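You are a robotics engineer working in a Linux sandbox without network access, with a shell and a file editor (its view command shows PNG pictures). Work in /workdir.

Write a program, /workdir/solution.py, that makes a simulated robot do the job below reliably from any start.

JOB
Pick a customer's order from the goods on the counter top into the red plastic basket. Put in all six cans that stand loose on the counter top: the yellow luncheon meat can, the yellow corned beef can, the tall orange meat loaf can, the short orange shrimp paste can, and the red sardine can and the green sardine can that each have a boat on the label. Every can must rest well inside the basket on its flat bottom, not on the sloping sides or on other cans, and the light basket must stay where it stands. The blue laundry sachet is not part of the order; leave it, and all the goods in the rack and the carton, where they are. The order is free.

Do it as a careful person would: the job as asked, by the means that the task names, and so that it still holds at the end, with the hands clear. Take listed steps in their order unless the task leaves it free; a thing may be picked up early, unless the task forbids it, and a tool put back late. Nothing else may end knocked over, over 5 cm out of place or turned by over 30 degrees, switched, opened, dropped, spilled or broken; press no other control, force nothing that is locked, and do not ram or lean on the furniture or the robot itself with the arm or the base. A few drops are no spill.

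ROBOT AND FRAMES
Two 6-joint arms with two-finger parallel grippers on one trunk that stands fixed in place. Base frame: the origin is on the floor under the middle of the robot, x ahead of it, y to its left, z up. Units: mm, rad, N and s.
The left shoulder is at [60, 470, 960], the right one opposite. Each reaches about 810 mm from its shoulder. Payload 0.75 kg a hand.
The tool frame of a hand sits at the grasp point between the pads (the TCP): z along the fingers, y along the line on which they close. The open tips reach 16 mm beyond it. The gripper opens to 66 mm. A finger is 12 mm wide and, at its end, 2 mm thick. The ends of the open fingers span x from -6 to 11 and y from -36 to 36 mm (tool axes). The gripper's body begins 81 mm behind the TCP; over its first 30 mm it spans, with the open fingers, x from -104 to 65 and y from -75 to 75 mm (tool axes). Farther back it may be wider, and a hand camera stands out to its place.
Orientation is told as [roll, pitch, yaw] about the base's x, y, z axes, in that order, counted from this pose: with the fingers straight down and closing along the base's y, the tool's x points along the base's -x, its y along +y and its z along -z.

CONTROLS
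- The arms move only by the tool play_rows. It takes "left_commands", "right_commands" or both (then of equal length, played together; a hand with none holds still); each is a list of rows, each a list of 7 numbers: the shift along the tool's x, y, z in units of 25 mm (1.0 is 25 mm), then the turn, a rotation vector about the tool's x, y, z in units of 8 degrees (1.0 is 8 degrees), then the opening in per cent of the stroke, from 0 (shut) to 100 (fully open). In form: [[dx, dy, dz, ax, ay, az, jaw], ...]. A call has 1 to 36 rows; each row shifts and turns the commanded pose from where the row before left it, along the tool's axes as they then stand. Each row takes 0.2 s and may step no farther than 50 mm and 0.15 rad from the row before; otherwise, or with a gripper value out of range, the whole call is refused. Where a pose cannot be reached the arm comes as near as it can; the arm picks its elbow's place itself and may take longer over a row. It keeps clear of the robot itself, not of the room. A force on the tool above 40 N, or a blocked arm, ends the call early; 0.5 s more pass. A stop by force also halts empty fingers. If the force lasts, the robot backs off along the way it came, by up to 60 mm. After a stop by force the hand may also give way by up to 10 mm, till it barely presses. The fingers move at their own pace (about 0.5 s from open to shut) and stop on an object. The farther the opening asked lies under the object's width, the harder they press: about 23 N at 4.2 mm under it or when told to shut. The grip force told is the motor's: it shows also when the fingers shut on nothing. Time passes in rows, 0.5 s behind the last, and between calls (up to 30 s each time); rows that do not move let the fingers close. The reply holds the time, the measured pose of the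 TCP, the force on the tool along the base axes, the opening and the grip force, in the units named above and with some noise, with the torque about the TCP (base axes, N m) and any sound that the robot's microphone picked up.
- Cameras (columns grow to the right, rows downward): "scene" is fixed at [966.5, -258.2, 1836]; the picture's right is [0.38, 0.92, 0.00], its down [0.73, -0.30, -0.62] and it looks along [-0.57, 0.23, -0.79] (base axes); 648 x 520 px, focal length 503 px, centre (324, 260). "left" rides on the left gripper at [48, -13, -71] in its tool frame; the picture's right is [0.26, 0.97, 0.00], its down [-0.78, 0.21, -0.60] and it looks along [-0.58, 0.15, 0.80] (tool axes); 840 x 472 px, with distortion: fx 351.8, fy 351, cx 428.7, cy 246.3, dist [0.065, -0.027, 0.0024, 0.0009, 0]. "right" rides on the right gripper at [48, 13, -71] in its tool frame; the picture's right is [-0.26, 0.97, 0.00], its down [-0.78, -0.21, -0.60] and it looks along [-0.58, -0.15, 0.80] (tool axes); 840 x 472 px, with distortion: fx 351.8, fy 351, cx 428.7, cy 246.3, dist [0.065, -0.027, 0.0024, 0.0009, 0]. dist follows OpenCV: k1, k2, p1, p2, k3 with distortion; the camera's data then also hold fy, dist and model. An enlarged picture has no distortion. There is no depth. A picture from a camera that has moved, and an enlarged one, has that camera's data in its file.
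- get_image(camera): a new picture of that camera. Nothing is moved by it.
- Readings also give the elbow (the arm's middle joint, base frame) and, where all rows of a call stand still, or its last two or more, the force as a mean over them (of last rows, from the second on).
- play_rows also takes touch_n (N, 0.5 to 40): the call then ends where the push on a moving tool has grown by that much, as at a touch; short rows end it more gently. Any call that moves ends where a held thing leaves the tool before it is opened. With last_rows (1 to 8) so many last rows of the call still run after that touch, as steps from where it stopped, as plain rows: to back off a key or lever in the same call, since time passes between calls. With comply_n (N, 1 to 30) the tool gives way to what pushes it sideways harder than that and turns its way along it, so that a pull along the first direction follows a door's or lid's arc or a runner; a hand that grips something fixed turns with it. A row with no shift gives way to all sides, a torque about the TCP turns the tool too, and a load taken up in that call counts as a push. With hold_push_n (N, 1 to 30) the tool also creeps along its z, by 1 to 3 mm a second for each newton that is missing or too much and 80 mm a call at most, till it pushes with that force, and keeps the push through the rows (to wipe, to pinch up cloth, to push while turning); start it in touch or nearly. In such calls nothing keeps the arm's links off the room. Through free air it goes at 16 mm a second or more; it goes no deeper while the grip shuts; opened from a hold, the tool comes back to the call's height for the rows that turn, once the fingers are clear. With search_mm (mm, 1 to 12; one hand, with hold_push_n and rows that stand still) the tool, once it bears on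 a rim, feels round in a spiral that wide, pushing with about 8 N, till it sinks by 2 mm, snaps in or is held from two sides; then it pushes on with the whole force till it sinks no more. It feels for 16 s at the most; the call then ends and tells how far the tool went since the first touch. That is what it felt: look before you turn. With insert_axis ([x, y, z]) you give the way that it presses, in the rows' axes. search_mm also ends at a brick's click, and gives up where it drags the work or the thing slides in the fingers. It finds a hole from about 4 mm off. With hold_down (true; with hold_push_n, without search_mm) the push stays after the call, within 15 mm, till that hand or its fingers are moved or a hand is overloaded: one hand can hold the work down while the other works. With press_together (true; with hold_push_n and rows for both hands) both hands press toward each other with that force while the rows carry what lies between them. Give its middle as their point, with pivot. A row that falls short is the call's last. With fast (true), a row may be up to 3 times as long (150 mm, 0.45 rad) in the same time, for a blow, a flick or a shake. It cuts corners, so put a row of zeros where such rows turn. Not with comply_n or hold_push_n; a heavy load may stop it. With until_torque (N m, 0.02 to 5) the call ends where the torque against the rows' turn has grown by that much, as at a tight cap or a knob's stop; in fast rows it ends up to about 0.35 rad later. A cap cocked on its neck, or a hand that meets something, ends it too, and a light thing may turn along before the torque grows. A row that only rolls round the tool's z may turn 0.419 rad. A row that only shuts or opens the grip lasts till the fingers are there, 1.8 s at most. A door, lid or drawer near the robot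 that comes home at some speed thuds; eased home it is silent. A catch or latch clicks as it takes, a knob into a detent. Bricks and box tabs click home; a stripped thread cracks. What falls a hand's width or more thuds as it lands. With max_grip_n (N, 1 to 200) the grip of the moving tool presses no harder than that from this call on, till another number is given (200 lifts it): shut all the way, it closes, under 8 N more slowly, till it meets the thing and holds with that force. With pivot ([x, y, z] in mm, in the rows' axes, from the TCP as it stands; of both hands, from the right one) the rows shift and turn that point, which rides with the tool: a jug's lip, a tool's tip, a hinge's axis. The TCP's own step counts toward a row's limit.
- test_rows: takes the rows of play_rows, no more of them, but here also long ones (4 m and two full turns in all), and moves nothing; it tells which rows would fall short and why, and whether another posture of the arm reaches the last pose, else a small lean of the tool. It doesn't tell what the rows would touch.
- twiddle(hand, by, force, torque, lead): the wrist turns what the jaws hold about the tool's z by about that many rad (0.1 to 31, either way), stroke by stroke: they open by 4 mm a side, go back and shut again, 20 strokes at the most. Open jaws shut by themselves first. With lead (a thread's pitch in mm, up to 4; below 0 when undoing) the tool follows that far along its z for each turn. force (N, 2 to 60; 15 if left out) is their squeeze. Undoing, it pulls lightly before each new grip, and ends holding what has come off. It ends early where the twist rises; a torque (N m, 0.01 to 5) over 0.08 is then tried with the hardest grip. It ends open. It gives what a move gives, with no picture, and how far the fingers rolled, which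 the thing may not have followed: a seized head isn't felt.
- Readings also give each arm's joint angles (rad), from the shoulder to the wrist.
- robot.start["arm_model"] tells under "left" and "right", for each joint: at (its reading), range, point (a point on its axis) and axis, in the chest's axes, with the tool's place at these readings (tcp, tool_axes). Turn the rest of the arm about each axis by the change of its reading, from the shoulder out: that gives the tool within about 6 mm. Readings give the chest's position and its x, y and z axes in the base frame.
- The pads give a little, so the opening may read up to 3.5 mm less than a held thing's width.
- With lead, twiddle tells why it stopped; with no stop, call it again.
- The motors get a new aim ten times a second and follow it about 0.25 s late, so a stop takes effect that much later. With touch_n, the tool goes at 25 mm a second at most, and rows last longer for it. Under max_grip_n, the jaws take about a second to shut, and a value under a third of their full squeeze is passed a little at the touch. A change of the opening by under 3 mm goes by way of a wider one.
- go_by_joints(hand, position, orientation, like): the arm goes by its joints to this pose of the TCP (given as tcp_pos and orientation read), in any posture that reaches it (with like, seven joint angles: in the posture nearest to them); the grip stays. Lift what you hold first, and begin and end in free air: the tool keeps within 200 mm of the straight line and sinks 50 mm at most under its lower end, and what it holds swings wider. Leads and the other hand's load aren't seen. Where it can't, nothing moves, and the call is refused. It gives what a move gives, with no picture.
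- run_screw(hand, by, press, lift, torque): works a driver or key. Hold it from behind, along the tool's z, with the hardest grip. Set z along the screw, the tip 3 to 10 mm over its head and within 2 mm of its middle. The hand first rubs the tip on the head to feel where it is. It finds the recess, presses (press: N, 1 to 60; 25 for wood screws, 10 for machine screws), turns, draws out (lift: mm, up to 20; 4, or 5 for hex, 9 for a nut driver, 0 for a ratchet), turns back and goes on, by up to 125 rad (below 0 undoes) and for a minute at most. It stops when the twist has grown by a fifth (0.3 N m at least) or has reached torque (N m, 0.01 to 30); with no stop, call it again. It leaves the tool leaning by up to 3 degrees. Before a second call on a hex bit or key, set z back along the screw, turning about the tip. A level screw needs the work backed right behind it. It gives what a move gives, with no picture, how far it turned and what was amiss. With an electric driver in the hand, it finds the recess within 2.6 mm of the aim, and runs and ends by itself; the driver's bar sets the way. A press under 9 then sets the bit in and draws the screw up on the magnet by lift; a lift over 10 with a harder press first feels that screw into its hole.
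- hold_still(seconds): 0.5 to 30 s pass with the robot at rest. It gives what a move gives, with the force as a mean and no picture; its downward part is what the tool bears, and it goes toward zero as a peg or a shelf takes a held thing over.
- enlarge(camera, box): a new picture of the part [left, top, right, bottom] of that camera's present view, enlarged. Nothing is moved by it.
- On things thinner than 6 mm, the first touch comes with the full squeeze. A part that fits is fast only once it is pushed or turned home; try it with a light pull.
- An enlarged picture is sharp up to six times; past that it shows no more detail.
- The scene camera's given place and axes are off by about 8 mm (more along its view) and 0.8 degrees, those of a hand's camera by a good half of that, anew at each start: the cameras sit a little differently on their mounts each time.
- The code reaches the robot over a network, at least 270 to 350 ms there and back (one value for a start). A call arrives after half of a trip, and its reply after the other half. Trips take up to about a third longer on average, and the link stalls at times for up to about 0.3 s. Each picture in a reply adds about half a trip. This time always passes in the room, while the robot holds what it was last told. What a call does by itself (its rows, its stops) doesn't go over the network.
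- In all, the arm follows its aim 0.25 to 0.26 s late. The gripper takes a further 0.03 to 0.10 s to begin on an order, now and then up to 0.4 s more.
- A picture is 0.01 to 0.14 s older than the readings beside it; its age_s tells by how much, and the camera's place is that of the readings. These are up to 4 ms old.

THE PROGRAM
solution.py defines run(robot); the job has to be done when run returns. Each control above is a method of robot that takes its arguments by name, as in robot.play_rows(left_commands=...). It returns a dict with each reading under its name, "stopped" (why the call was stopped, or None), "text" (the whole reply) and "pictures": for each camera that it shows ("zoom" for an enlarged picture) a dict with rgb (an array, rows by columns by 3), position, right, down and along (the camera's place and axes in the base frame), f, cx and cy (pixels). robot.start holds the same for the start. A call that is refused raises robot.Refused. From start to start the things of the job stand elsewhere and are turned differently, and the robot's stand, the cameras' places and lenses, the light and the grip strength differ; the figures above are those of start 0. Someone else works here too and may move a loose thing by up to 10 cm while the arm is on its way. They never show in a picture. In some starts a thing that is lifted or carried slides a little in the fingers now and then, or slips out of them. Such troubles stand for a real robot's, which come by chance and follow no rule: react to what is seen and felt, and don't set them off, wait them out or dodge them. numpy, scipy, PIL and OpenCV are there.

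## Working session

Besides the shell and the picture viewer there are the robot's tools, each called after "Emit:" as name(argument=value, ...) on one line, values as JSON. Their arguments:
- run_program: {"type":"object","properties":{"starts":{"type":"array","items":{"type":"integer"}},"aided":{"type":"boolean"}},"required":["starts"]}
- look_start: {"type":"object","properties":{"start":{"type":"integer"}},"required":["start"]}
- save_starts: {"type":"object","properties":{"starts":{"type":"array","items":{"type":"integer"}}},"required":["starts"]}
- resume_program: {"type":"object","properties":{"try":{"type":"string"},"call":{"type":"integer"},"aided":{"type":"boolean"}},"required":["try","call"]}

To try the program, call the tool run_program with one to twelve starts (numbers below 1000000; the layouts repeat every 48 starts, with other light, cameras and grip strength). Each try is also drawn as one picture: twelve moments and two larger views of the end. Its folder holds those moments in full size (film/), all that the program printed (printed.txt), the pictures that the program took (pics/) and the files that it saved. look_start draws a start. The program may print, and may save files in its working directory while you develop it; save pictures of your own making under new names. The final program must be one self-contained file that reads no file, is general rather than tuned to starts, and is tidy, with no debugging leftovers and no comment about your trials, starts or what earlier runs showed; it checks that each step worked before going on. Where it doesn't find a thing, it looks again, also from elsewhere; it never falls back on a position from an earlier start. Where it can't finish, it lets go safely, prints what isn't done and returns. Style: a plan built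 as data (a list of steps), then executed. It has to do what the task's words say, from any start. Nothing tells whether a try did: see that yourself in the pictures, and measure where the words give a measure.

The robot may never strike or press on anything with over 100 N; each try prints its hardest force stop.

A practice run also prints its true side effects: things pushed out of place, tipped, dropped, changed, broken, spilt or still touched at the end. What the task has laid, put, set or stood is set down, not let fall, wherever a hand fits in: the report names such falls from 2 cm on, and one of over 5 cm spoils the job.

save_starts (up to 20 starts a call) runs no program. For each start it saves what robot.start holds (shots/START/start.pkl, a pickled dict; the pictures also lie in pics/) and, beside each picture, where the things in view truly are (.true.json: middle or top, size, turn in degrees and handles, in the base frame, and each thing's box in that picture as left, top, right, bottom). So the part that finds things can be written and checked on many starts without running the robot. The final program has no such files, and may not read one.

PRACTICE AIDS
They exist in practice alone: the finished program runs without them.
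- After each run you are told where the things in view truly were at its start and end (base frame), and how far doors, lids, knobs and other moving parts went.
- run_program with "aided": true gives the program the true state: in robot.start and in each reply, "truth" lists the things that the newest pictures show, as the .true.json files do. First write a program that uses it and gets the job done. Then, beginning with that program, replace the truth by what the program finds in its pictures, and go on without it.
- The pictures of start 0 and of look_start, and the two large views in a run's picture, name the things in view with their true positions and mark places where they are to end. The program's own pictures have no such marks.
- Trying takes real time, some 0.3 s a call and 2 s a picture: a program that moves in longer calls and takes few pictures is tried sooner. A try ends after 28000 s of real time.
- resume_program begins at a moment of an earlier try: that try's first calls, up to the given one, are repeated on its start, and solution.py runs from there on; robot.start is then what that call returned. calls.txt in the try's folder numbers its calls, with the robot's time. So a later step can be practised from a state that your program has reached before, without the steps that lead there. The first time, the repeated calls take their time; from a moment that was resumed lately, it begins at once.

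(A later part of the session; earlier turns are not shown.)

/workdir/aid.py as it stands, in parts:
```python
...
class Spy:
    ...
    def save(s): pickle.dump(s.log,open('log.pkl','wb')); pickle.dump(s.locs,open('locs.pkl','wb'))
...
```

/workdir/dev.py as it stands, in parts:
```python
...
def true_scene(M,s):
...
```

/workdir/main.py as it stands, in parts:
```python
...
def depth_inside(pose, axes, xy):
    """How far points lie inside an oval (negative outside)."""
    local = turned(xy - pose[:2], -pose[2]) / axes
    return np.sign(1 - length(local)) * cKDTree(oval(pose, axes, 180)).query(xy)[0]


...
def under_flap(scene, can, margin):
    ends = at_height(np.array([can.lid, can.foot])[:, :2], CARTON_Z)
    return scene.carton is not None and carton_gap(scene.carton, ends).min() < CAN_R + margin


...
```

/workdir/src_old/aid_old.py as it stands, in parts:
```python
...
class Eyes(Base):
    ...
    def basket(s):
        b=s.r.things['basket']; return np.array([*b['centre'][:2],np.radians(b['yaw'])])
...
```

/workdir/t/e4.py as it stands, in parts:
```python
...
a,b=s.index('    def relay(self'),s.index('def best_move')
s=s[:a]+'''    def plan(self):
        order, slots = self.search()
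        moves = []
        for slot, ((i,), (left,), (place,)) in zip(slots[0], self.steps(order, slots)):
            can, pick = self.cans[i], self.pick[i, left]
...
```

View /workdir/runs/030_start36/film.png

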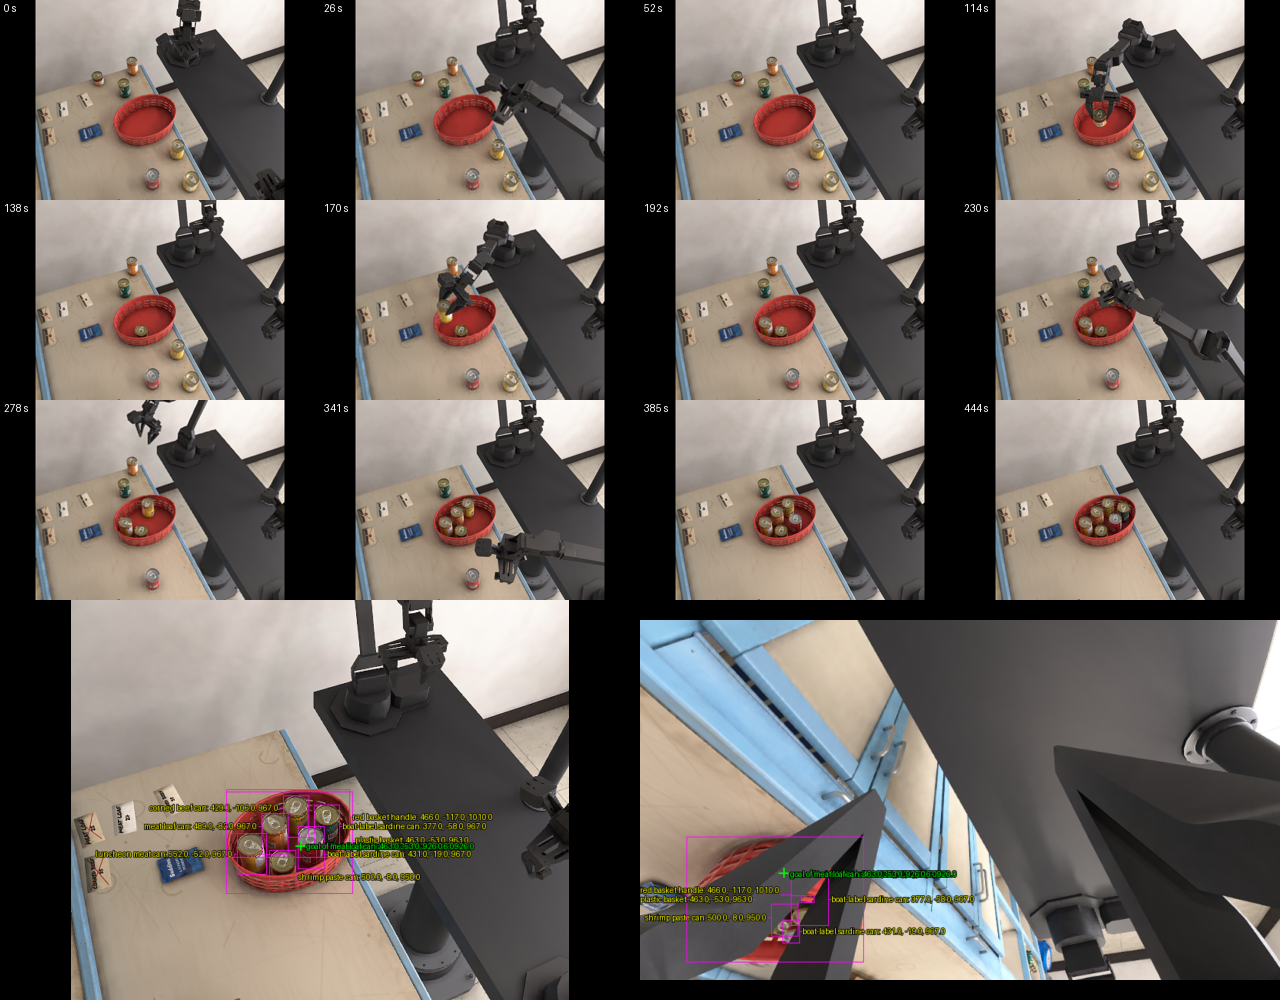

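Emit:
run_program(starts=[42,43,44,45,46,47], aided=false)

```text
start 42: the program ran to its end; ended at 662 s after 302 calls; force stops 0; side effects: none; picture: runs/031_start42/film.png
truly, at the start (base frame, mm): shrimp paste can middle [521.0, -106.0, 947.0], turned -4.0 degrees; plastic basket middle [483.0, 87.0, 963.0], turned 96.0 degrees; luncheon meat can middle [371.0, 285.0, 964.0], turned 99.0 degrees; boat-label sardine can middle [381.0, -118.0, 964.0], turned 176.0 degrees; boat-label sardine can middle [551.0, 398.0, 964.0], turned 158.0 degrees; corned beef can middle [466.0, 439.0, 964.0], turned -8.0 degrees; meat loaf can middle [499.0, -225.0, 964.0], turned -15.0 degrees; red basket handle middle [547.0, 93.0, 1010.0], turned to -0.0 degrees (shut 0.0, open 180.0)
truly, at the end (base frame, mm): shrimp paste can middle [529.0, 97.0, 950.0], turned -6.0 degrees; plastic basket middle [485.0, 84.0, 963.0], turned 96.0 degrees; luncheon meat can middle [453.0, 79.0, 967.0], turned 48.0 degrees; boat-label sardine can middle [529.0, 31.0, 967.0], turned -163.0 degrees; boat-label sardine can middle [508.0, 157.0, 967.0], turned 178.0 degrees; corned beef can middle [445.0, 143.0, 967.0], turned -28.0 degrees; meat loaf can middle [464.0, 14.0, 967.0], turned 5.0 degrees
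truly, parts that move: red basket handle turns from 0 (shut) to 180 (open) degrees: -0 at the start, -0 to -0 on the way, -0 at the end; sardine carton right flap turns from 0 (shut) to 194 (open) degrees: 186 at the start, 186 to 186 on the way, 186 at the end; sardine carton front flap turns from 0 (shut) to 252 (open) degrees: 248 at the start, 248 to 248 on the way, 248 at the end; cloth drawer slides from 0 (shut) to 280 (open) mm: 0 at the start, 0 to 0 on the way, 0 at the end; card drawer slides from 0 (shut) to 280 (open) mm: 0 at the start, 0 to 0 on the way, 0 at the end; sardine carton left flap turns from 0 (shut) to 194 (open) degrees: 186 at the start, 186 to 186 on the way, 186 at the end
Trouble: the can slipped out of the fingers.

start 43: the program ran to its end; ended at 761 s after 338 calls; force stops 0; side effects: none; picture: runs/031_start43/film.png
truly, at the start (base frame, mm): shrimp paste can middle [638.0, -165.0, 947.0], turned 98.0 degrees; plastic basket middle [365.0, 22.0, 963.0], turned 8.0 degrees; luncheon meat can middle [362.0, 304.0, 964.0], turned -23.0 degrees; boat-label sardine can middle [292.0, -172.0, 964.0], turned -163.0 degrees; boat-label sardine can middle [607.0, 224.0, 964.0], turned 13.0 degrees; corned beef can middle [337.0, 399.0, 964.0], turned -98.0 degrees; meat loaf can middle [393.0, -303.0, 964.0], turned 15.0 degrees; red basket handle middle [374.0, -42.0, 1010.0], turned to -0.0 degrees (shut 0.0, open 180.0); price card middle [580.0, -350.0, 920.0], turned -82.0 degrees; sardine carton front flap middle [543.0, 400.0, 983.0], turned to 248.0 degrees (shut 0.0, open 252.0)
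truly, at the end (base frame, mm): shrimp paste can middle [348.0, 73.0, 950.0], turned 158.0 degrees; plastic basket middle [365.0, 22.0, 963.0], turned 8.0 degrees; luncheon meat can middle [292.0, 37.0, 967.0], turned -23.0 degrees; boat-label sardine can middle [416.0, 62.0, 967.0], turned 163.0 degrees; boat-label sardine can middle [439.0, 3.0, 967.0], turned -67.0 degrees; corned beef can middle [318.0, -26.0, 967.0], turned -178.0 degrees; meat loaf can middle [376.0, 6.0, 967.0], turned 21.0 degrees; red basket handle middle [374.0, -42.0, 1010.0], turned to -0.0 degrees (shut 0.0, open 180.0); cloth drawer middle [398.0, -141.0, 848.0], slid to 0.0 (shut 0.0, open 280.0); card drawer middle [398.0, 432.0, 848.0], slid to 0.0 (shut 0.0, open 280.0)
truly, parts that move: red basket handle turns from 0 (shut) to 180 (open) degrees: -0 at the start, -0 to -0 on the way, -0 at the end; sardine carton front flap turns from 0 (shut) to 252 (open) degrees: 248 at the start, 248 to 248 on the way, 248 at the end; sardine carton right flap turns from 0 (shut) to 194 (open) degrees: 186 at the start, 183.4 to 186 on the way, 183.4 at the end; cloth drawer slides from 0 (shut) to 280 (open) mm: 0 at the start, 0 to 0 on the way, 0 at the end; card drawer slides from 0 (shut) to 280 (open) mm: 0 at the start, 0 to 0 on the way, 0 at the end; sardine carton left flap turns from 0 (shut) to 194 (open) degrees: 186 at the start, 186 to 186 on the way, 186 at the end
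Trouble: the can slipped out of the fingers.
Trouble: the can slipped out of the fingers.

start 44: the program ran to its end; ended at 442 s after 219 calls; force stops 1, the hardest at 40 N; side effects: none; picture: runs/031_start44/film.png
truly, at the start (base frame, mm): shrimp paste can middle [573.0, -144.0, 947.0], turned -113.0 degrees; plastic basket middle [443.0, 60.0, 963.0], turned 1.0 degrees; luncheon meat can middle [511.0, 326.0, 964.0], turned -12.0 degrees; boat-label sardine can middle [382.0, -104.0, 964.0], turned -96.0 degrees; boat-label sardine can middle [479.0, 216.0, 964.0], turned -150.0 degrees; corned beef can middle [375.0, 548.0, 964.0], turned -12.0 degrees; meat loaf can middle [486.0, -171.0, 964.0], turned -180.0 degrees; red basket handle middle [444.0, -4.0, 1010.0], turned to -0.0 degrees (shut 0.0, open 180.0)
truly, at the end (base frame, mm): shrimp paste can middle [432.0, 80.0, 950.0], turned -93.0 degrees; plastic basket middle [443.0, 60.0, 963.0], turned 1.0 degrees; luncheon meat can middle [367.0, 83.0, 967.0], turned -32.0 degrees; boat-label sardine can middle [388.0, 26.0, 967.0], turned -86.0 degrees; boat-label sardine can middle [523.0, 45.0, 967.0], turned -140.0 degrees; corned beef can middle [460.0, 15.0, 967.0], turned -42.0 degrees; meat loaf can middle [490.0, 100.0, 967.0], turned -180.0 degrees; red basket handle middle [445.0, -4.0, 1010.0], turned to -0.0 degrees (shut 0.0, open 180.0)
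truly, parts that move: red basket handle turns from 0 (shut) to 180 (open) degrees: -0 at the start, -0 to -0 on the way, -0 at the end; sardine carton front flap turns from 0 (shut) to 252 (open) degrees: 248 at the start, 248 to 248 on the way, 248 at the end; sardine carton right flap turns from 0 (shut) to 194 (open) degrees: 186 at the start, 186 to 186 on the way, 186 at the end; card drawer slides from 0 (shut) to 280 (open) mm: 0 at the start, 0 to 0 on the way, 0 at the end; cloth drawer slides from 0 (shut) to 280 (open) mm: 0 at the start, 0 to 0 on the way, 0 at the end; sardine carton left flap turns from 0 (shut) to 194 (open) degrees: 186 at the start, 186 to 186 on the way, 186 at the end; sardine carton back flap turns from 0 (shut) to 196 (open) degrees: 192 at the start, 192 to 192 on the way, 192 at the end

start 45: the program ran to its end; ended at 549 s after 204 calls; force stops 0; side effects: none; picture: runs/031_start45/film.png
truly, at the start (base frame, mm): shrimp paste can middle [530.0, -145.0, 947.0], turned 101.0 degrees; plastic basket middle [412.0, 81.0, 963.0], turned 8.0 degrees; luncheon meat can middle [338.0, 326.0, 964.0], turned 130.0 degrees; boat-label sardine can middle [412.0, -246.0, 964.0], turned 138.0 degrees; boat-label sardine can middle [661.0, 249.0, 964.0], turned -63.0 degrees; corned beef can middle [428.0, 491.0, 964.0], turned -116.0 degrees; meat loaf can middle [528.0, -306.0, 964.0], turned 90.0 degrees; red basket handle middle [421.0, 17.0, 1010.0], turned to -0.0 degrees (shut 0.0, open 180.0); price card middle [630.0, -300.0, 920.0], turned -82.0 degrees
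truly, at the end (base frame, mm): shrimp paste can middle [439.0, 132.0, 950.0], turned 171.0 degrees; plastic basket middle [413.0, 82.0, 963.0], turned 8.0 degrees; luncheon meat can middle [448.0, 51.0, 967.0], turned 160.0 degrees; boat-label sardine can middle [371.0, 120.0, 967.0], turned 179.0 degrees; boat-label sardine can middle [661.0, 249.0, 964.0], turned -63.0 degrees; corned beef can middle [495.0, 98.0, 967.0], turned -115.0 degrees; meat loaf can middle [384.0, 44.0, 967.0], turned 150.0 degrees; red basket handle middle [422.0, 18.0, 1010.0], turned to -0.0 degrees (shut 0.0, open 180.0)
truly, parts that move: red basket handle turns from 0 (shut) to 180 (open) degrees: -0 at the start, -0 to -0 on the way, -0 at the end; sardine carton right flap turns from 0 (shut) to 194 (open) degrees: 186 at the start, 186 to 186 on the way, 186 at the end; sardine carton front flap turns from 0 (shut) to 252 (open) degrees: 248 at the start, 248 to 248 on the way, 248 at the end; cloth drawer slides from 0 (shut) to 280 (open) mm: 0 at the start, 0 to 0 on the way, 0 at the end; sardine carton left flap turns from 0 (shut) to 194 (open) degrees: 186 at the start, 186 to 186 on the way, 186 at the end; card drawer slides from 0 (shut) to 280 (open) mm: 0 at the start, 0 to 0 on the way, 0 at the end
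Not done: the red can could not be stood in the basket.

start 46: the program ran to its end; ended at 589 s after 279 calls; force stops 0; side effects: none; picture: runs/031_start46/film.png
truly, at the start (base frame, mm): shrimp paste can middle [578.0, -109.0, 947.0], turned 111.0 degrees; plastic basket middle [480.0, 94.0, 963.0], turned -170.0 degrees; luncheon meat can middle [495.0, 326.0, 964.0], turned -113.0 degrees; boat-label sardine can middle [432.0, -193.0, 964.0], turned -80.0 degrees; boat-label sardine can middle [577.0, 298.0, 964.0], turned -180.0 degrees; corned beef can middle [454.0, 416.0, 964.0], turned -166.0 degrees; meat loaf can middle [472.0, -280.0, 964.0], turned -114.0 degrees; red basket handle middle [469.0, 157.0, 1010.0], turned to -0.0 degrees (shut 0.0, open 180.0)
truly, at the end (base frame, mm): shrimp paste can middle [519.0, 52.0, 950.0], turned 60.0 degrees; plastic basket middle [480.0, 94.0, 963.0], turned -170.0 degrees; luncheon meat can middle [396.0, 80.0, 967.0], turned -83.0 degrees; boat-label sardine can middle [566.0, 101.0, 967.0], turned -9.0 degrees; boat-label sardine can middle [451.0, 44.0, 967.0], turned 118.0 degrees; corned beef can middle [511.0, 133.0, 967.0], turned -156.0 degrees; meat loaf can middle [449.0, 136.0, 967.0], turned -86.0 degrees; red basket handle middle [469.0, 157.0, 1010.0], turned to -0.0 degrees (shut 0.0, open 180.0)
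truly, parts that move: red basket handle turns from 0 (shut) to 180 (open) degrees: -0 at the start, -0 to -0 on the way, -0 at the end; sardine carton front flap turns from 0 (shut) to 252 (open) degrees: 248 at the start, 248 to 248 on the way, 248 at the end; sardine carton right flap turns from 0 (shut) to 194 (open) degrees: 186 at the start, 186 to 186 on the way, 186 at the end; card drawer slides from 0 (shut) to 280 (open) mm: 0 at the start, 0 to 0 on the way, 0 at the end; cloth drawer slides from 0 (shut) to 280 (open) mm: 0 at the start, 0 to 0 on the way, 0 at the end; sardine carton back flap turns from 0 (shut) to 196 (open) degrees: 192 at the start, 192 to 192 on the way, 192 at the end; sardine carton left flap turns from 0 (shut) to 194 (open) degrees: 186 at the start, 186 to 186 on the way, 186 at the end

start 47: the program ran to its end; ended at 1065 s after 428 calls; force stops 2, the hardest at 40 N; side effects: none; picture: runs/031_start47/film.png
truly, at the start (base frame, mm): shrimp paste can middle [635.0, -186.0, 947.0], turned -177.0 degrees; plastic basket middle [530.0, 57.0, 963.0], turned -178.0 degrees; luncheon meat can middle [353.0, 243.0, 964.0], turned 122.0 degrees; boat-label sardine can middle [393.0, -183.0, 964.0], turned 15.0 degrees; boat-label sardine can middle [625.0, 216.0, 964.0], turned 85.0 degrees; corned beef can middle [373.0, 378.0, 964.0], turned 25.0 degrees; meat loaf can middle [486.0, -298.0, 964.0], turned 176.0 degrees; red basket handle middle [528.0, 121.0, 1010.0], turned to -0.0 degrees (shut 0.0, open 180.0); price card middle [580.0, -350.0, 920.0], turned -82.0 degrees; sardine carton front flap middle [543.0, 400.0, 983.0], turned to 248.0 degrees (shut 0.0, open 252.0); sardine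 carton right flap middle [655.0, 229.0, 1017.0], turned to 186.0 degrees (shut 0.0, open 194.0); card drawer middle [398.0, 432.0, 848.0], slid to 0.0 (shut 0.0, open 280.0); fish-label sardine can middle [655.0, 313.0, 968.0], turned 92.0 degrees
truly, at the end (base frame, mm): shrimp paste can middle [567.0, 12.0, 950.0], turned 153.0 degrees; plastic basket middle [531.0, 56.0, 963.0], turned -178.0 degrees; luncheon meat can middle [559.0, 77.0, 967.0], turned 127.0 degrees; boat-label sardine can middle [502.0, 28.0, 967.0], turned 45.0 degrees; boat-label sardine can middle [625.0, 216.0, 964.0], turned 85.0 degrees; corned beef can middle [616.0, 63.0, 967.0], turned 28.0 degrees; meat loaf can middle [499.0, 104.0, 967.0], turned 97.0 degrees; cloth drawer middle [398.0, -141.0, 848.0], slid to 0.0 (shut 0.0, open 280.0); card drawer middle [398.0, 432.0, 848.0], slid to 0.0 (shut 0.0, open 280.0)
truly, parts that move: red basket handle turns from 0 (shut) to 180 (open) degrees: -0 at the start, -0 to -0 on the way, -0 at the end; sardine carton front flap turns from 0 (shut) to 252 (open) degrees: 248 at the start, 248 to 248 on the way, 248 at the end; sardine carton right flap turns from 0 (shut) to 194 (open) degrees: 186 at the start, 186 to 186 on the way, 186 at the end; card drawer slides from 0 (shut) to 280 (open) mm: 0 at the start, 0 to 0 on the way, 0 at the end; cloth drawer slides from 0 (shut) to 280 (open) mm: 0 at the start, 0 to 0 on the way, 0 at the end; sardine carton left flap turns from 0 (shut) to 194 (open) degrees: 186 at the start, 186 to 186 on the way, 186 at the end
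Trouble: the can slipped out of the fingers.
Trouble: the can slipped out of the fingers.
Trouble: the can slipped out of the fingers.
Trouble: the can slipped out of the fingers.
Not done: the red can was not found.
```

View /workdir/runs/031_start45/film.png

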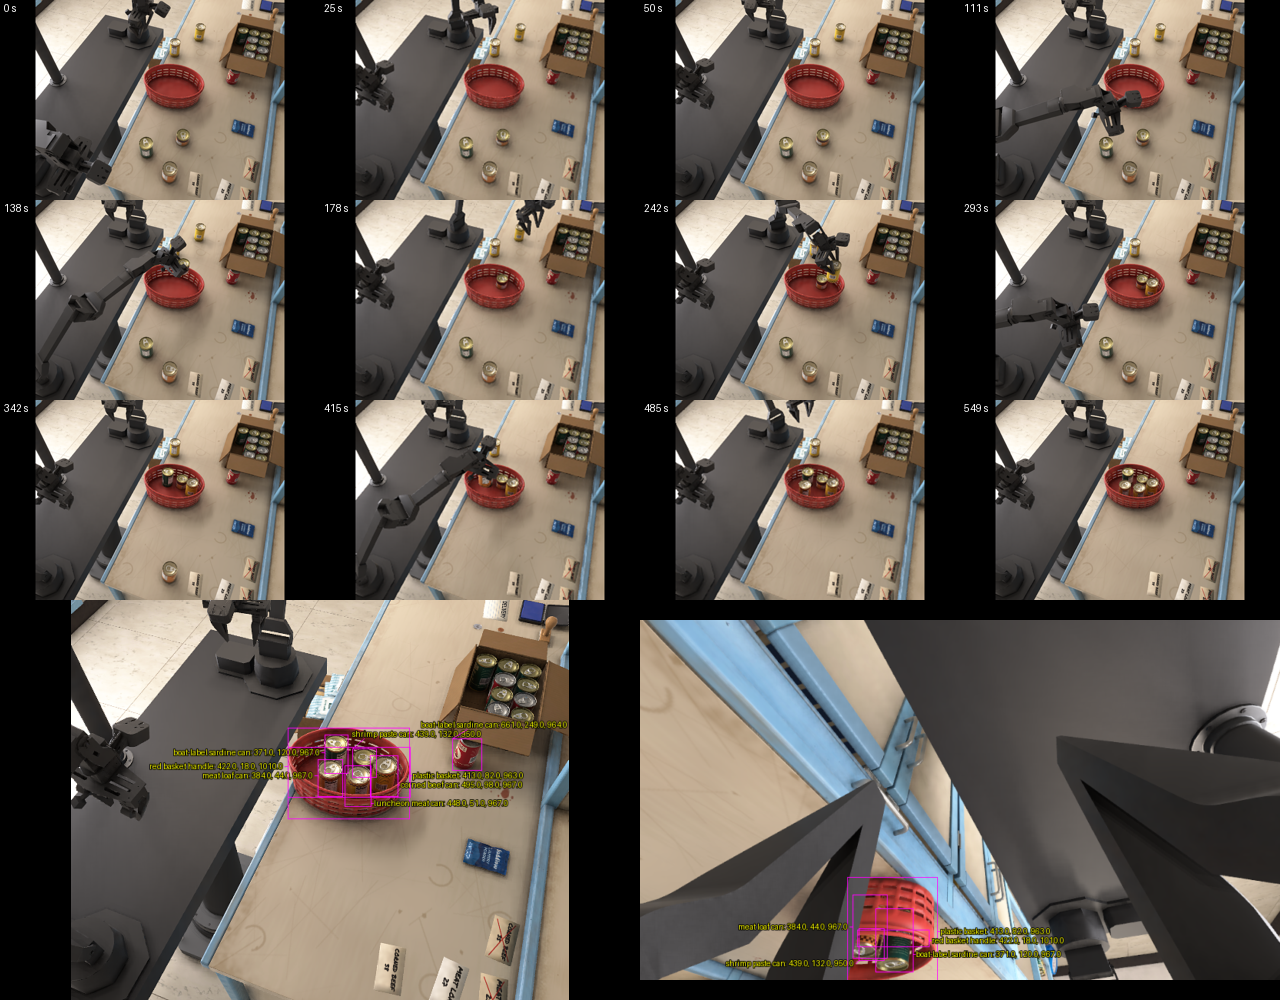

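View /workdir/runs/031_start47/film.png

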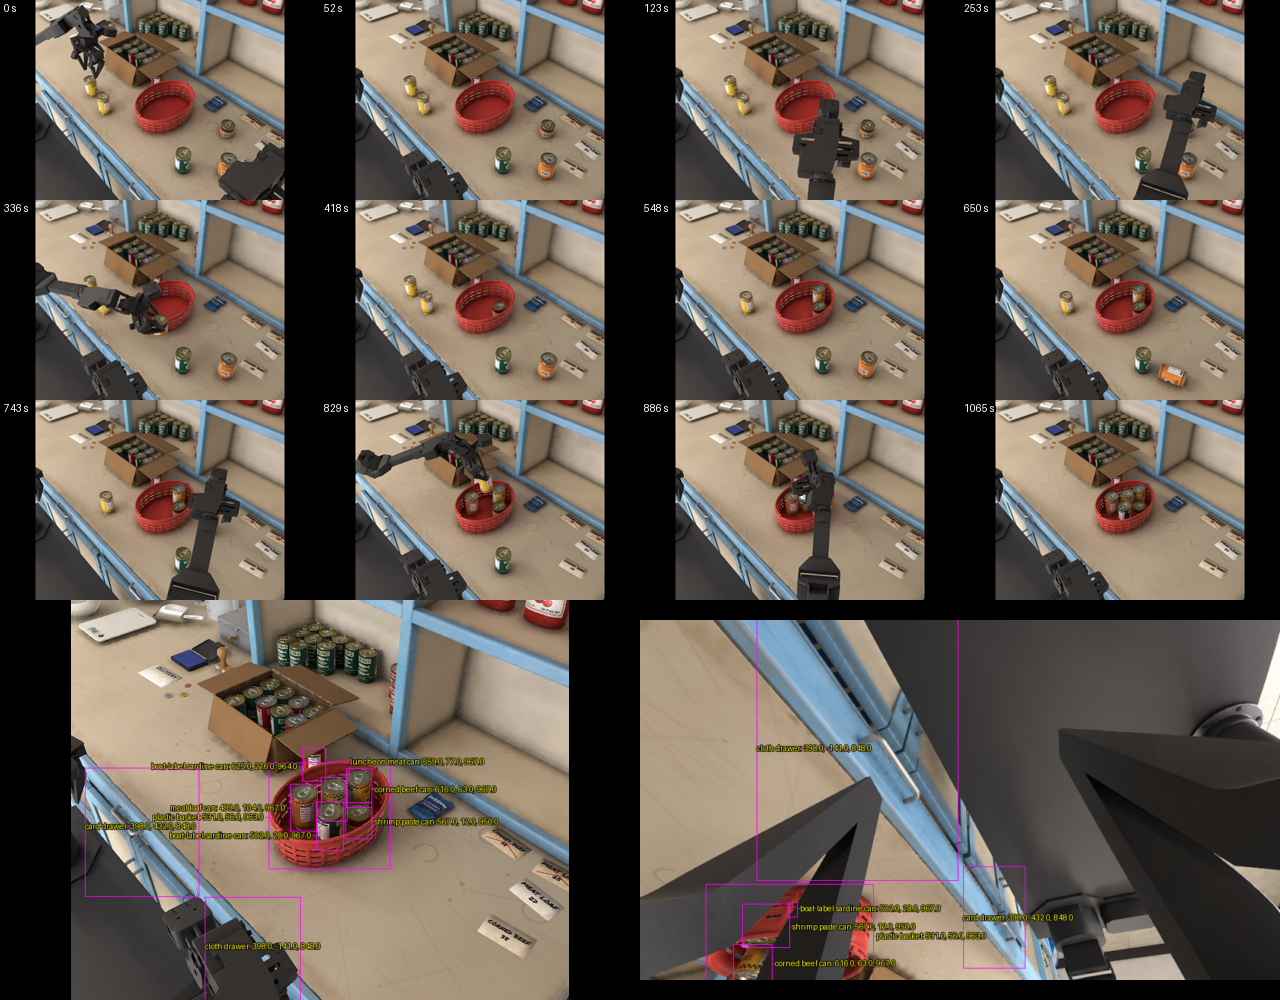

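```bash
cd /workdir && cp -r src src_031 && cp main.py main_031.py && cat aid.py && cat use.sh && ls t && ls runs/031_start47/pics | wc -l && ls runs/031_start45/pics | wc -l; ls shots | tr '\n' ' '
```

```text
import sys, pickle, numpy as np, dev
sys.path.insert(0,'/workdir')
import main as M
np.set_printoptions(suppress=True,precision=1,linewidth=200)
class Spy:
    def __init__(s,robot):
        s.robot=robot; s.start=robot.start; s.Refused=robot.Refused; s.n=0; s.log=[]; s.things={}; s.notes=[]; s.locs=[]; s.sachet=None; s.absorb(robot.start); s.tag=''; s.t=0
    def absorb(s,r):
        T=r.get('truth',[]); b=[t for t in T if t['name']=='plastic basket']
        if b: s.things['basket']=b[0]
        c=dev.carton_of(T)
        for t in T:
            if 'sachet' in t['name'] and abs(t['centre'][2]-925)<8 and t['centre'][1]<250: s.sachet=t
        if c is not None: s.things['carton']=c
        for t in T:
            if t['name'].endswith(' can') and 'fish' not in t['name']:
                n=t['name']
                if n.startswith('boat'):
                    if 'red' not in s.things and t['centre'][1]>s.things['basket']['centre'][1]: n='red'
                    elif 'green' not in s.things and t['centre'][1]<s.things['basket']['centre'][1]: n='green'
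                    else:
                        two=[u for u in T if u['name']==t['name']]
                        d=lambda u,k: np.linalg.norm(np.array(u['centre'])-s.things[k]['centre']) if k in s.things else 1e4
                        n=min(('red','green'),key=lambda k:d(t,k))
                        if len(two)==2:
                            o=[u for u in two if u is not t][0]
                            if d(o,n)<d(t,n): n='green' if n=='red' else 'red'
                s.things[n]=t
    def __getattr__(s,name):
        def f(**k):
            r=getattr(s.robot,name)(**k); s.n+=1; s.absorb(r); s.t=r.get('time',s.t)
            e={a:b for a,b in r.items() if a not in('pictures','text','truth')}
            s.log.append(dict(n=s.n,call=name,args=k,reply=e,things=dict(s.things),tag=s.tag,sachet=s.sachet,truth=r.get('truth') if r.get('pictures') else None,pics={c:{a:b for a,b in p.items() if a!='rgb'} for c,p in r.get('pictures',{}).items()}))
            if r.get('stopped') or any('out of reach' in k for k in r): log('   STOP',s.n,r.get('stopped'),[(k,r[k]) for k in r if 'out of reach' in k])
            snd=[l for l in r['text'].split('\n') if 'sound' in l or 'heard' in l]
            if snd: log('   SOUND',s.n,snd)
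            return r
        return f
    def save(s): pickle.dump(s.log,open('log.pkl','wb')); pickle.dump(s.locs,open('locs.pkl','wb'))
def cans(spy): return {n:t for n,t in spy.things.items() if n not in('basket','carton')}

import time, traceback
def log(*a): print(*a,file=open('notes.txt','a'))
SPY=None
def desc(c): return '%s%s%s%s'%(c.kind,np.round(c.xy).astype(int).tolist(),'P' if c.packed else 'B' if c.in_basket else '','' if c.upright else ' lying %.0f%s'%(np.degrees(c.lying),'!' if c.ends_known else '?'))
def truth_of(can,near=None):
    C=[(n,t) for n,t in cans(SPY).items() if dev.KIND.get(n,n)==can.kind]
    if not C: return None
    xy=can.xy if near is None else near
    return min(C,key=lambda nt:np.linalg.norm(np.array(nt[1]['centre'][:2])-xy))[1]
def wrap(cls,name,before=None,after=None,tag=None):
    f=getattr(cls,name)
    def g(*a,**k):
        old=SPY.tag
        if tag: SPY.tag=tag(*a,**k) if callable(tag) else tag
        if before: before(*a,**k)
        try: r=f(*a,**k)
        finally: SPY.tag=old
        if after: after(r,*a,**k)
        return r
    setattr(cls,name,g)
def install():
    M.print=lambda *a: (log('!!',SPY.n,*a),print(*a))
    def after_survey(r,p):
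        out=[]
        for c in p.scene.cans:
            t=truth_of(c); out.append(desc(c)+('' if t is None else ' e%.0f'%np.linalg.norm(np.array(t['centre'][:2])-c.xy)+(' TILT%.0f'%t['tilt'] if t['tilt']>3 else '')))
        log('SURVEY',SPY.n,'t%.0f cpu%.0f'%(SPY.t,time.process_time()),'; '.join(out),'| scores',LAST.get('choose'))
    wrap(M.Picker,'survey',after=after_survey,tag='survey')
    def after_choose(r,s,least):
        if least==M.SEEN: LAST['choose']=[round(float(n.score),2) for n in r]
    wrap(M,'choose',after=after_choose)
    def after_fix(r,p):
        b=SPY.things.get('basket'); sc=p.scene
        log('FIX',SPY.n,'basket',sc.basket[:2],'%.0f'%np.degrees(sc.basket[2]),None if b is None else (np.array(b['centre'][:2]),b['yaw']),'carton',sc.carton,SPY.things.get('carton'),'sachet',sc.sachet,'shift',p.eyes.shift,'drift',p.eyes.drift,'twist',[np.degrees(a.offsets) for a in p.arms.values()])
    wrap(M.Picker,'find_fixtures',after=after_fix,tag='fix')
    wrap(M.Picker,'look_at',before=lambda p,xy,hand=None:log('  look_at',SPY.n,xy,hand),tag='look')
    def before_move(p,m):
        LAST['move']=m; k=LAST['k']=LAST.get('k',-1)+1
        if INJECT: inject(p,m,k)
        log('MOVE',SPY.n,'t%.0f'%SPY.t,m.hand,desc(m.can),np.degrees(m.pick),'->',desc(m.goal),np.degrees(m.place),'depth',m.depth,m.shy,'slant'*m.slanting,'drawn'*m.drawn)
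    wrap(M.Picker,'carry_out',before=before_move)
    def after_pin(r,view,can,lid,axis,doubt,sway,rng): LAST['pin']=(r,lid,axis); LAST.setdefault('pins',[]).append(r)
    wrap(M,'pinpoint',after=after_pin)
    def after_loc(r,e,arm,can,lid,axis,doubt,least=0):
        t=truth_of(can); l,a=r; c=max(p[2] for p in LAST['pins']); yaw=arm.wish[0]
        log('   loc',SPY.n,'d%d clear %.2f'%(doubt,c),'moved',l-lid,'lid-tcp',np.r_[M.turned((l-arm.place)[:2],-yaw),(l-arm.place)[2]],'err',arm.place-arm.aim,'' if t is None else ('seen-true',l-a*can.height/2-t['centre']))
    def before_loc(e,arm,can,lid,axis,doubt,least=0):
        LAST['pins']=[]; SPY.locs.append(dict(n=SPY.n+1,hand=arm.hand,mount=e.mounts[arm.hand],axes=arm.axes,tcp=arm.tcp,w=arm.read('grip_width'),can=M.replace(can),lid=lid,axis=axis,doubt=doubt))
    wrap(M.Eyes,'locate',before=before_loc,after=after_loc,tag='locate')
    _loc=M.Eyes.locate
    def late(e,arm,can,lid,axis,doubt,least=0.36):
        l,a=_loc(e,arm,can,lid,axis,doubt,least)
        if doubt==11 and 'late' in LAST:
            d=LAST.pop('late'); l=l+np.r_[d,0]; log('## INJECT late',d)
        return l,a
    M.Eyes.locate=late
    def late_basket(p,arm,move,foot):
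        if INJECT and LAST.get('k') in (3,9) and move.goal.in_basket and LAST.get('done')!=LAST['k']:
            LAST['done']=LAST['k']; sc=p.scene; d=RNG.uniform(20,80)*M.heading(RNG.uniform(0,7)); log('## INJECT basket belief while carrying',d)
            sc.basket=sc.basket+np.r_[d,0]
            for o in sc.cans:
                if o.in_basket: o.xy=o.xy+d
    wrap(M.Picker,'carry',before=late_basket)
    def after_fb(r,e,view,scene,slack):
        if r is not scene: log('   basket moved',SPY.n,slack,r.basket-scene.basket,np.degrees(r.basket[2]))
    wrap(M.Eyes,'follow_basket',after=after_fb)
    def before_load(e,arm,can): LAST['point']=arm.point.copy()
    def after_load(r,e,arm,can):
        (l,a,c),l0,a0=LAST['pin']; t=truth_of(can,arm.place[:2]); d=(l-can.height*a)-(l0-can.height*a0)
        log('   load',SPY.n,'clear %.2f'%c,'foot moved',d,'axis',np.degrees(a-a0),'TAKEN' if (arm.point!=LAST['point']).any() else '','err',arm.place-arm.aim,'w',arm.read('grip_width'),'' if t is None else ('true-read',np.array(t['centre'])-M.UP*can.height/2-arm.place,'tilt',t['tilt']))
    wrap(M.Eyes,'follow_load',before=before_load,after=after_load,tag='load')
    def before_grip(arm,opening):
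        if opening: log('   open',SPY.n,'place',arm.place,'err',arm.place-arm.aim,'F',arm.read('contact_force'))
    def after_grip(r,arm,opening):
        if not opening: log('   shut',SPY.n,'w',arm.read('grip_width'),'F',arm.read('contact_force'))
    wrap(M.Arm,'grip',before=before_grip,after=after_grip)
    def after_plan(r,scene,rng): log('PLAN',SPY.n,'cpu%.0f'%time.process_time(),[(m.hand[0],m.can.kind,desc(m.goal)) for m in r])
    wrap(M,'make_plan',after=after_plan)
    def verdict(p):
        b=SPY.things.get('basket')
        if b:
            b=np.array([*b['centre'][:2],np.radians(b['yaw'])])
            log('END t%.0f calls %d cpu %.0f'%(SPY.t,SPY.n,time.process_time()),[(dev.KIND.get(n,n),round(float(M.depth_inside(b,M.FLOOR_AXES,np.array(t['centre'][:2])))-27,1),t['tilt'],t['foot_top_z'][0]) for n,t in cans(SPY).items()])
    wrap(M.Picker,'report',before=verdict)
LAST={}
import os
INJECT=os.path.exists('/workdir/inject.on')
RNG=np.random.default_rng()
def inject(p,m,k):
    sc=p.scene; c=sc.nearest(m.can); rest=sc.swapping(c)
    def free(far):
        D=far*M.heading(RNG.uniform(0,7,40)); g=M.clearance(rest,M.at_height(c.xy+D,M.RIM_Z))
        ok=(g>55)&(M.depth_inside(sc.basket,M.RIM_AXES,c.xy+D)<0)
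        return D[ok.argmax()] if ok.any() else D[g.argmax()]
    if k in(0,2,6) and not c.in_basket:
        d=free({0:RNG.uniform(50,100),2:RNG.uniform(15,45),6:RNG.uniform(25,70)}[k]); xy=c.xy+d; c.xy=xy; m.can=M.replace(m.can,xy=xy); log('## INJECT can belief',d)
    if k in(4,8):
        LAST['late']=free(RNG.uniform(15,60))
    if k==5:
        d=RNG.uniform(20,80)*M.heading(RNG.uniform(0,7)); log('## INJECT basket belief',d)
        sc.basket=sc.basket+np.r_[d,0]
        for o in sc.cans:
            if o.in_basket: o.xy=o.xy+d
        if m.goal.in_basket: m.goal=M.replace(m.goal,xy=m.goal.xy+d)
def run(robot):
    global SPY
    SPY=Spy(robot); install()
    try: M.run(SPY)
    except Exception:
        log(traceback.format_exc()); raise
    finally: SPY.save()
printf "import sys\nsys.path.insert(0,'/workdir')\nfrom $1 import run\n" > /workdir/solution.py
bask.py
bmove.py
camerr.py
cart.py
col.py
conf.py
conf2.py
crop.py
deep.py
deep2.py
depth.py
e1.py
e2.py
e3.py
e4.py
ed.py
endgap.py
fing.py
gaps.py
hov2.py
hover.py
hv.py
hv2.py
hv3.py
joints.py
jumps.py
ld2.py
lev.py
lev2.py
lev3.py
lev4.py
lev5.py
lie.py
load.py
loc.py
locv.py
mem.py
moved.py
pack.py
pk.py
pk2.py
place.py
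place2.py
plan.py
prof.py
reg.py
show.py
surv.py
surv2.py
tab.py
tab2.py
top2.py
topple.py
348
182
0 1 10 11 12 13 14 15 16 17 18 19 2 20 21 22 23 24 25 26 27 28 29 3 30 31 32 33 34 35 4 5 6 7 8 9 
```

Emit:
save_starts(starts=[36,37,38,39,40,41,42,43,44,45,46,47])

```text
shots/36: start.pkl, pics/000_scene.true.json, pics/000_right.true.json, pics/000_left.true.json
shots/37: start.pkl, pics/000_scene.true.json, pics/000_right.true.json, pics/000_left.true.json
shots/38: start.pkl, pics/000_scene.true.json, pics/000_right.true.json, pics/000_left.true.json
shots/39: start.pkl, pics/000_scene.true.json, pics/000_right.true.json, pics/000_left.true.json
shots/40: start.pkl, pics/000_scene.true.json, pics/000_right.true.json, pics/000_left.true.json
shots/41: start.pkl, pics/000_scene.true.json, pics/000_right.true.json, pics/000_left.true.json
shots/42: start.pkl, pics/000_scene.true.json, pics/000_right.true.json, pics/000_left.true.json
shots/43: start.pkl, pics/000_scene.true.json, pics/000_right.true.json, pics/000_left.true.json
shots/44: start.pkl, pics/000_scene.true.json, pics/000_right.true.json, pics/000_left.true.json
shots/45: start.pkl, pics/000_scene.true.json, pics/000_right.true.json, pics/000_left.true.json
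shots/46: start.pkl, pics/000_scene.true.json, pics/000_right.true.json, pics/000_left.true.json
shots/47: start.pkl, pics/000_scene.true.json, pics/000_right.true.json, pics/000_left.true.json
```

```bash
cd /workdir && cat dev.py && cat t/plan.py | head -60 && cat t/deep2.py && cat t/ed.py && ls runs/031_start47/pics | grep -v json | head -70 | tr '\n' ' '
```

```text
import json, numpy as np
KIND={'luncheon meat can':'yellow','corned beef can':'yellow','meat loaf can':'orange','shrimp paste can':'short'}
def carton_of(things):
    for t in things:
        if t['name']=='sardine carton': return np.array(t["centre"][:2])
        if t['name']=='sardine carton front flap': return np.array([t['centre'][0]+112,t["centre"][1]])
        if t['name']=='card drawer': return np.array([t['centre'][0]+257,t["centre"][1]-32])
CARTON={0:(805,400),4:(805,400),5:(755,400),8:(755,400)}
def true_scene(M,s):
    allt=sum((json.load(open(f'/workdir/shots/{s}/pics/000_{c}.true.json'))['things'] for c in ('scene','left','right')),[])
    b=[t for t in allt if t['name']=='plastic basket'][0]
    cans={(t['name'],*t['centre'][:2]) for t in allt if t['name'].endswith(' can') and 'fish' not in t['name']}
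    cs=[M.Can(KIND.get(n,'red' if y>b['centre'][1] else 'green'),np.array([x,y])) for n,x,y in sorted(cans)]
    car=carton_of(allt)
    if car is None and s in CARTON: car=np.array(CARTON[s],float)
    return M.Scene(np.array([*b['centre'][:2],np.radians(b['yaw'])]),cs,car)
import sys,time; sys.path.insert(0,'/workdir')
import main as M, dev, numpy as np, cv2
np.set_printoptions(suppress=True,precision=1,linewidth=200)
def desc(c): return '%s%s%s%s'%(c.kind,np.round(c.xy).astype(int).tolist(),'P' if c.packed else 'B' if c.in_basket else '','' if c.upright else ' lying %.0f%s'%(np.degrees(c.lying),'!' if c.ends_known else '?'))
def scene(s):
    sc=dev.true_scene(M,s)
    sc.bounds=M.known_counter(sc)
    return sc
if __name__=='__main__':
  for s in map(int,sys.argv[1:]):
    sc=scene(s); t=time.time(); P=M.make_plan(sc,np.random.default_rng(0))
    print('start',s,len(sc.cans),'cans','%.1fs'%(time.time()-t),'basket',sc.basket,'carton',sc.carton)
    for m in P: print('   ',m.hand,desc(m.can),np.degrees(m.pick),'->',desc(m.goal),np.degrees(m.place),m.depth,'slant'*m.slanting,'drawn'*m.drawn)
import sys; sys.path.insert(0,'/workdir/t')
from plan import *
for s,dxs in ((15,(0,4,8)),(3,(4,)),(7,(4,))):
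 for dx in dxs:
  sc=scene(s); can=[c for c in sc.cans if c.kind=='red'][0]; sc.carton=sc.carton+(dx,0)
  for alone in (0,1)[:1+(s==15)]:
    if alone: sc.cans=[can]
    t=time.time(); G=M.grips(sc.swapping(can),can,np.radians(np.arange(45,82,6)),np.arange(24,55,6),(0,10,18)); t=time.time()-t; m=M.draw_out(sc,can)
    print(s,dx,'alone',alone,'%.1fs'%t,len(G),[(round(g[0],2),g[3],g[4],np.degrees(g[5])[:2].round()) for g in G[:3]],m and (np.degrees(m.pick),m.depth,m.shy,m.goal.xy))
def edit(p,*pairs):
    p='/workdir/'+p; s=open(p).read()
    for a,b in pairs:
        assert s.count(a)==1,(p,a,s.count(a))
        s=s.replace(a,b)
    open(p,'w').write(s)
000_left.png 000_right.png 000_scene.png 009_scene.png 010_zoom.png 011_zoom.png 012_zoom.png 013_zoom.png 016_left.png 021_right.png 025_scene.png 026_zoom.png 027_zoom.png 028_zoom.png 029_zoom.png 030_scene.png 031_zoom.png 032_zoom.png 033_zoom.png 034_zoom.png 037_left.png 043_left.png 048_left.png 053_left.png 058_right.png 063_left.png 068_right.png 073_left.png 078_left.png 083_right.png 088_left.png 093_right.png 098_right.png 099_scene.png 103_right.png 105_right.png 109_right.png 111_right.png 112_scene.png 114_right.png 123_scene.png 124_zoom.png 125_zoom.png 126_zoom.png 127_zoom.png 129_left.png 131_scene.png 135_left.png 137_left.png 141_left.png 143_left.png 144_scene.png 148_left.png 157_scene.png 158_zoom.png 159_zoom.png 160_zoom.png 161_zoom.png 164_left.png 165_scene.png 169_left.png 171_left.png 179_scene.png 180_zoom.png 181_zoom.png 182_zoom.png 183_zoom.png 186_left.png 187_scene.png 191_left.png 
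```

```bash
cd /workdir/t && cat > all48.py <<'E'
from plan import *
for s in range(48):
    sc=dev.true_scene(M,s)
    red=[c for c in sc.cans if c.kind=='red']
    if sc.carton is None or not red: print(s,'?',sc.carton,len(sc.cans)); continue
    for c in sc.cans:
        if M.under_flap(sc,c,10):
            rel=c.xy-sc.carton
            bg=-M.depth_inside(sc.basket,M.RIM_AXES,c.xy)-27
            print(s,c.kind,c.xy,'carton',sc.carton,'rel to flap front edge/outer edge/wall',rel[0]+95,rel[1]+220,-125-rel[1]-27,'gap to rim %.0f'%bg,'basket',sc.basket[:2],round(np.degrees(sc.basket[2])))
E
python all48.py
```

```text
3 red [635. 143.] carton [706. 350.] rel to flap front edge/outer edge/wall 24.0 13.0 55.0 gap to rim 104 basket [529. -63.] -15
7 red [573. 189.] carton [655. 400.] rel to flap front edge/outer edge/wall 13.0 9.0 59.0 gap to rim 66 basket [503. -25.] -95
10 ? None 6
15 red [646. 200.] carton [656. 400.] rel to flap front edge/outer edge/wall 85.0 20.0 48.0 gap to rim 162 basket [415. -16.] -163
19 ? None 6
22 ? None 6
25 ? None 6
26 ? None 6
28 ? None 6
31 ? None 6
32 ? None 6
33 ? None 6
34 red [621. 189.] carton [705. 400.] rel to flap front edge/outer edge/wall 11.0 9.0 59.0 gap to rim 122 basket [418.   1.] 68
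34 yellow [538. 426.] carton [705. 400.] rel to flap front edge/outer edge/wall -72.0 246.0 -178.0 gap to rim 281 basket [418.   1.] 68
38 ? None 6
39 ? None 6
40 ? None 6
42 ? None 6
43 red [607. 224.] carton [655. 400.] rel to flap front edge/outer edge/wall 47.0 44.0 24.0 gap to rim 164 basket [365.  22.] 8
44 ? None 6
45 ? None 6
46 ? None 6
47 red [625. 216.] carton [655. 400.] rel to flap front edge/outer edge/wall 65.0 36.0 32.0 gap to rim 50 basket [530.  57.] -178
```

```bash
cd /workdir && python - <<'E'
from PIL import Image
d='runs/031_start47/pics/'
names=['016_left','021_right','037_left','048_left','053_left','073_left']
ims=[Image.open(d+n+'.png') for n in names]
W=Image.new('RGB',(840*2,472*3))
for i,im in enumerate(ims): W.paste(im,((i%2)*840,(i//2)*472))
W.save('v/a.png')
E
```

```text
(no output)
```

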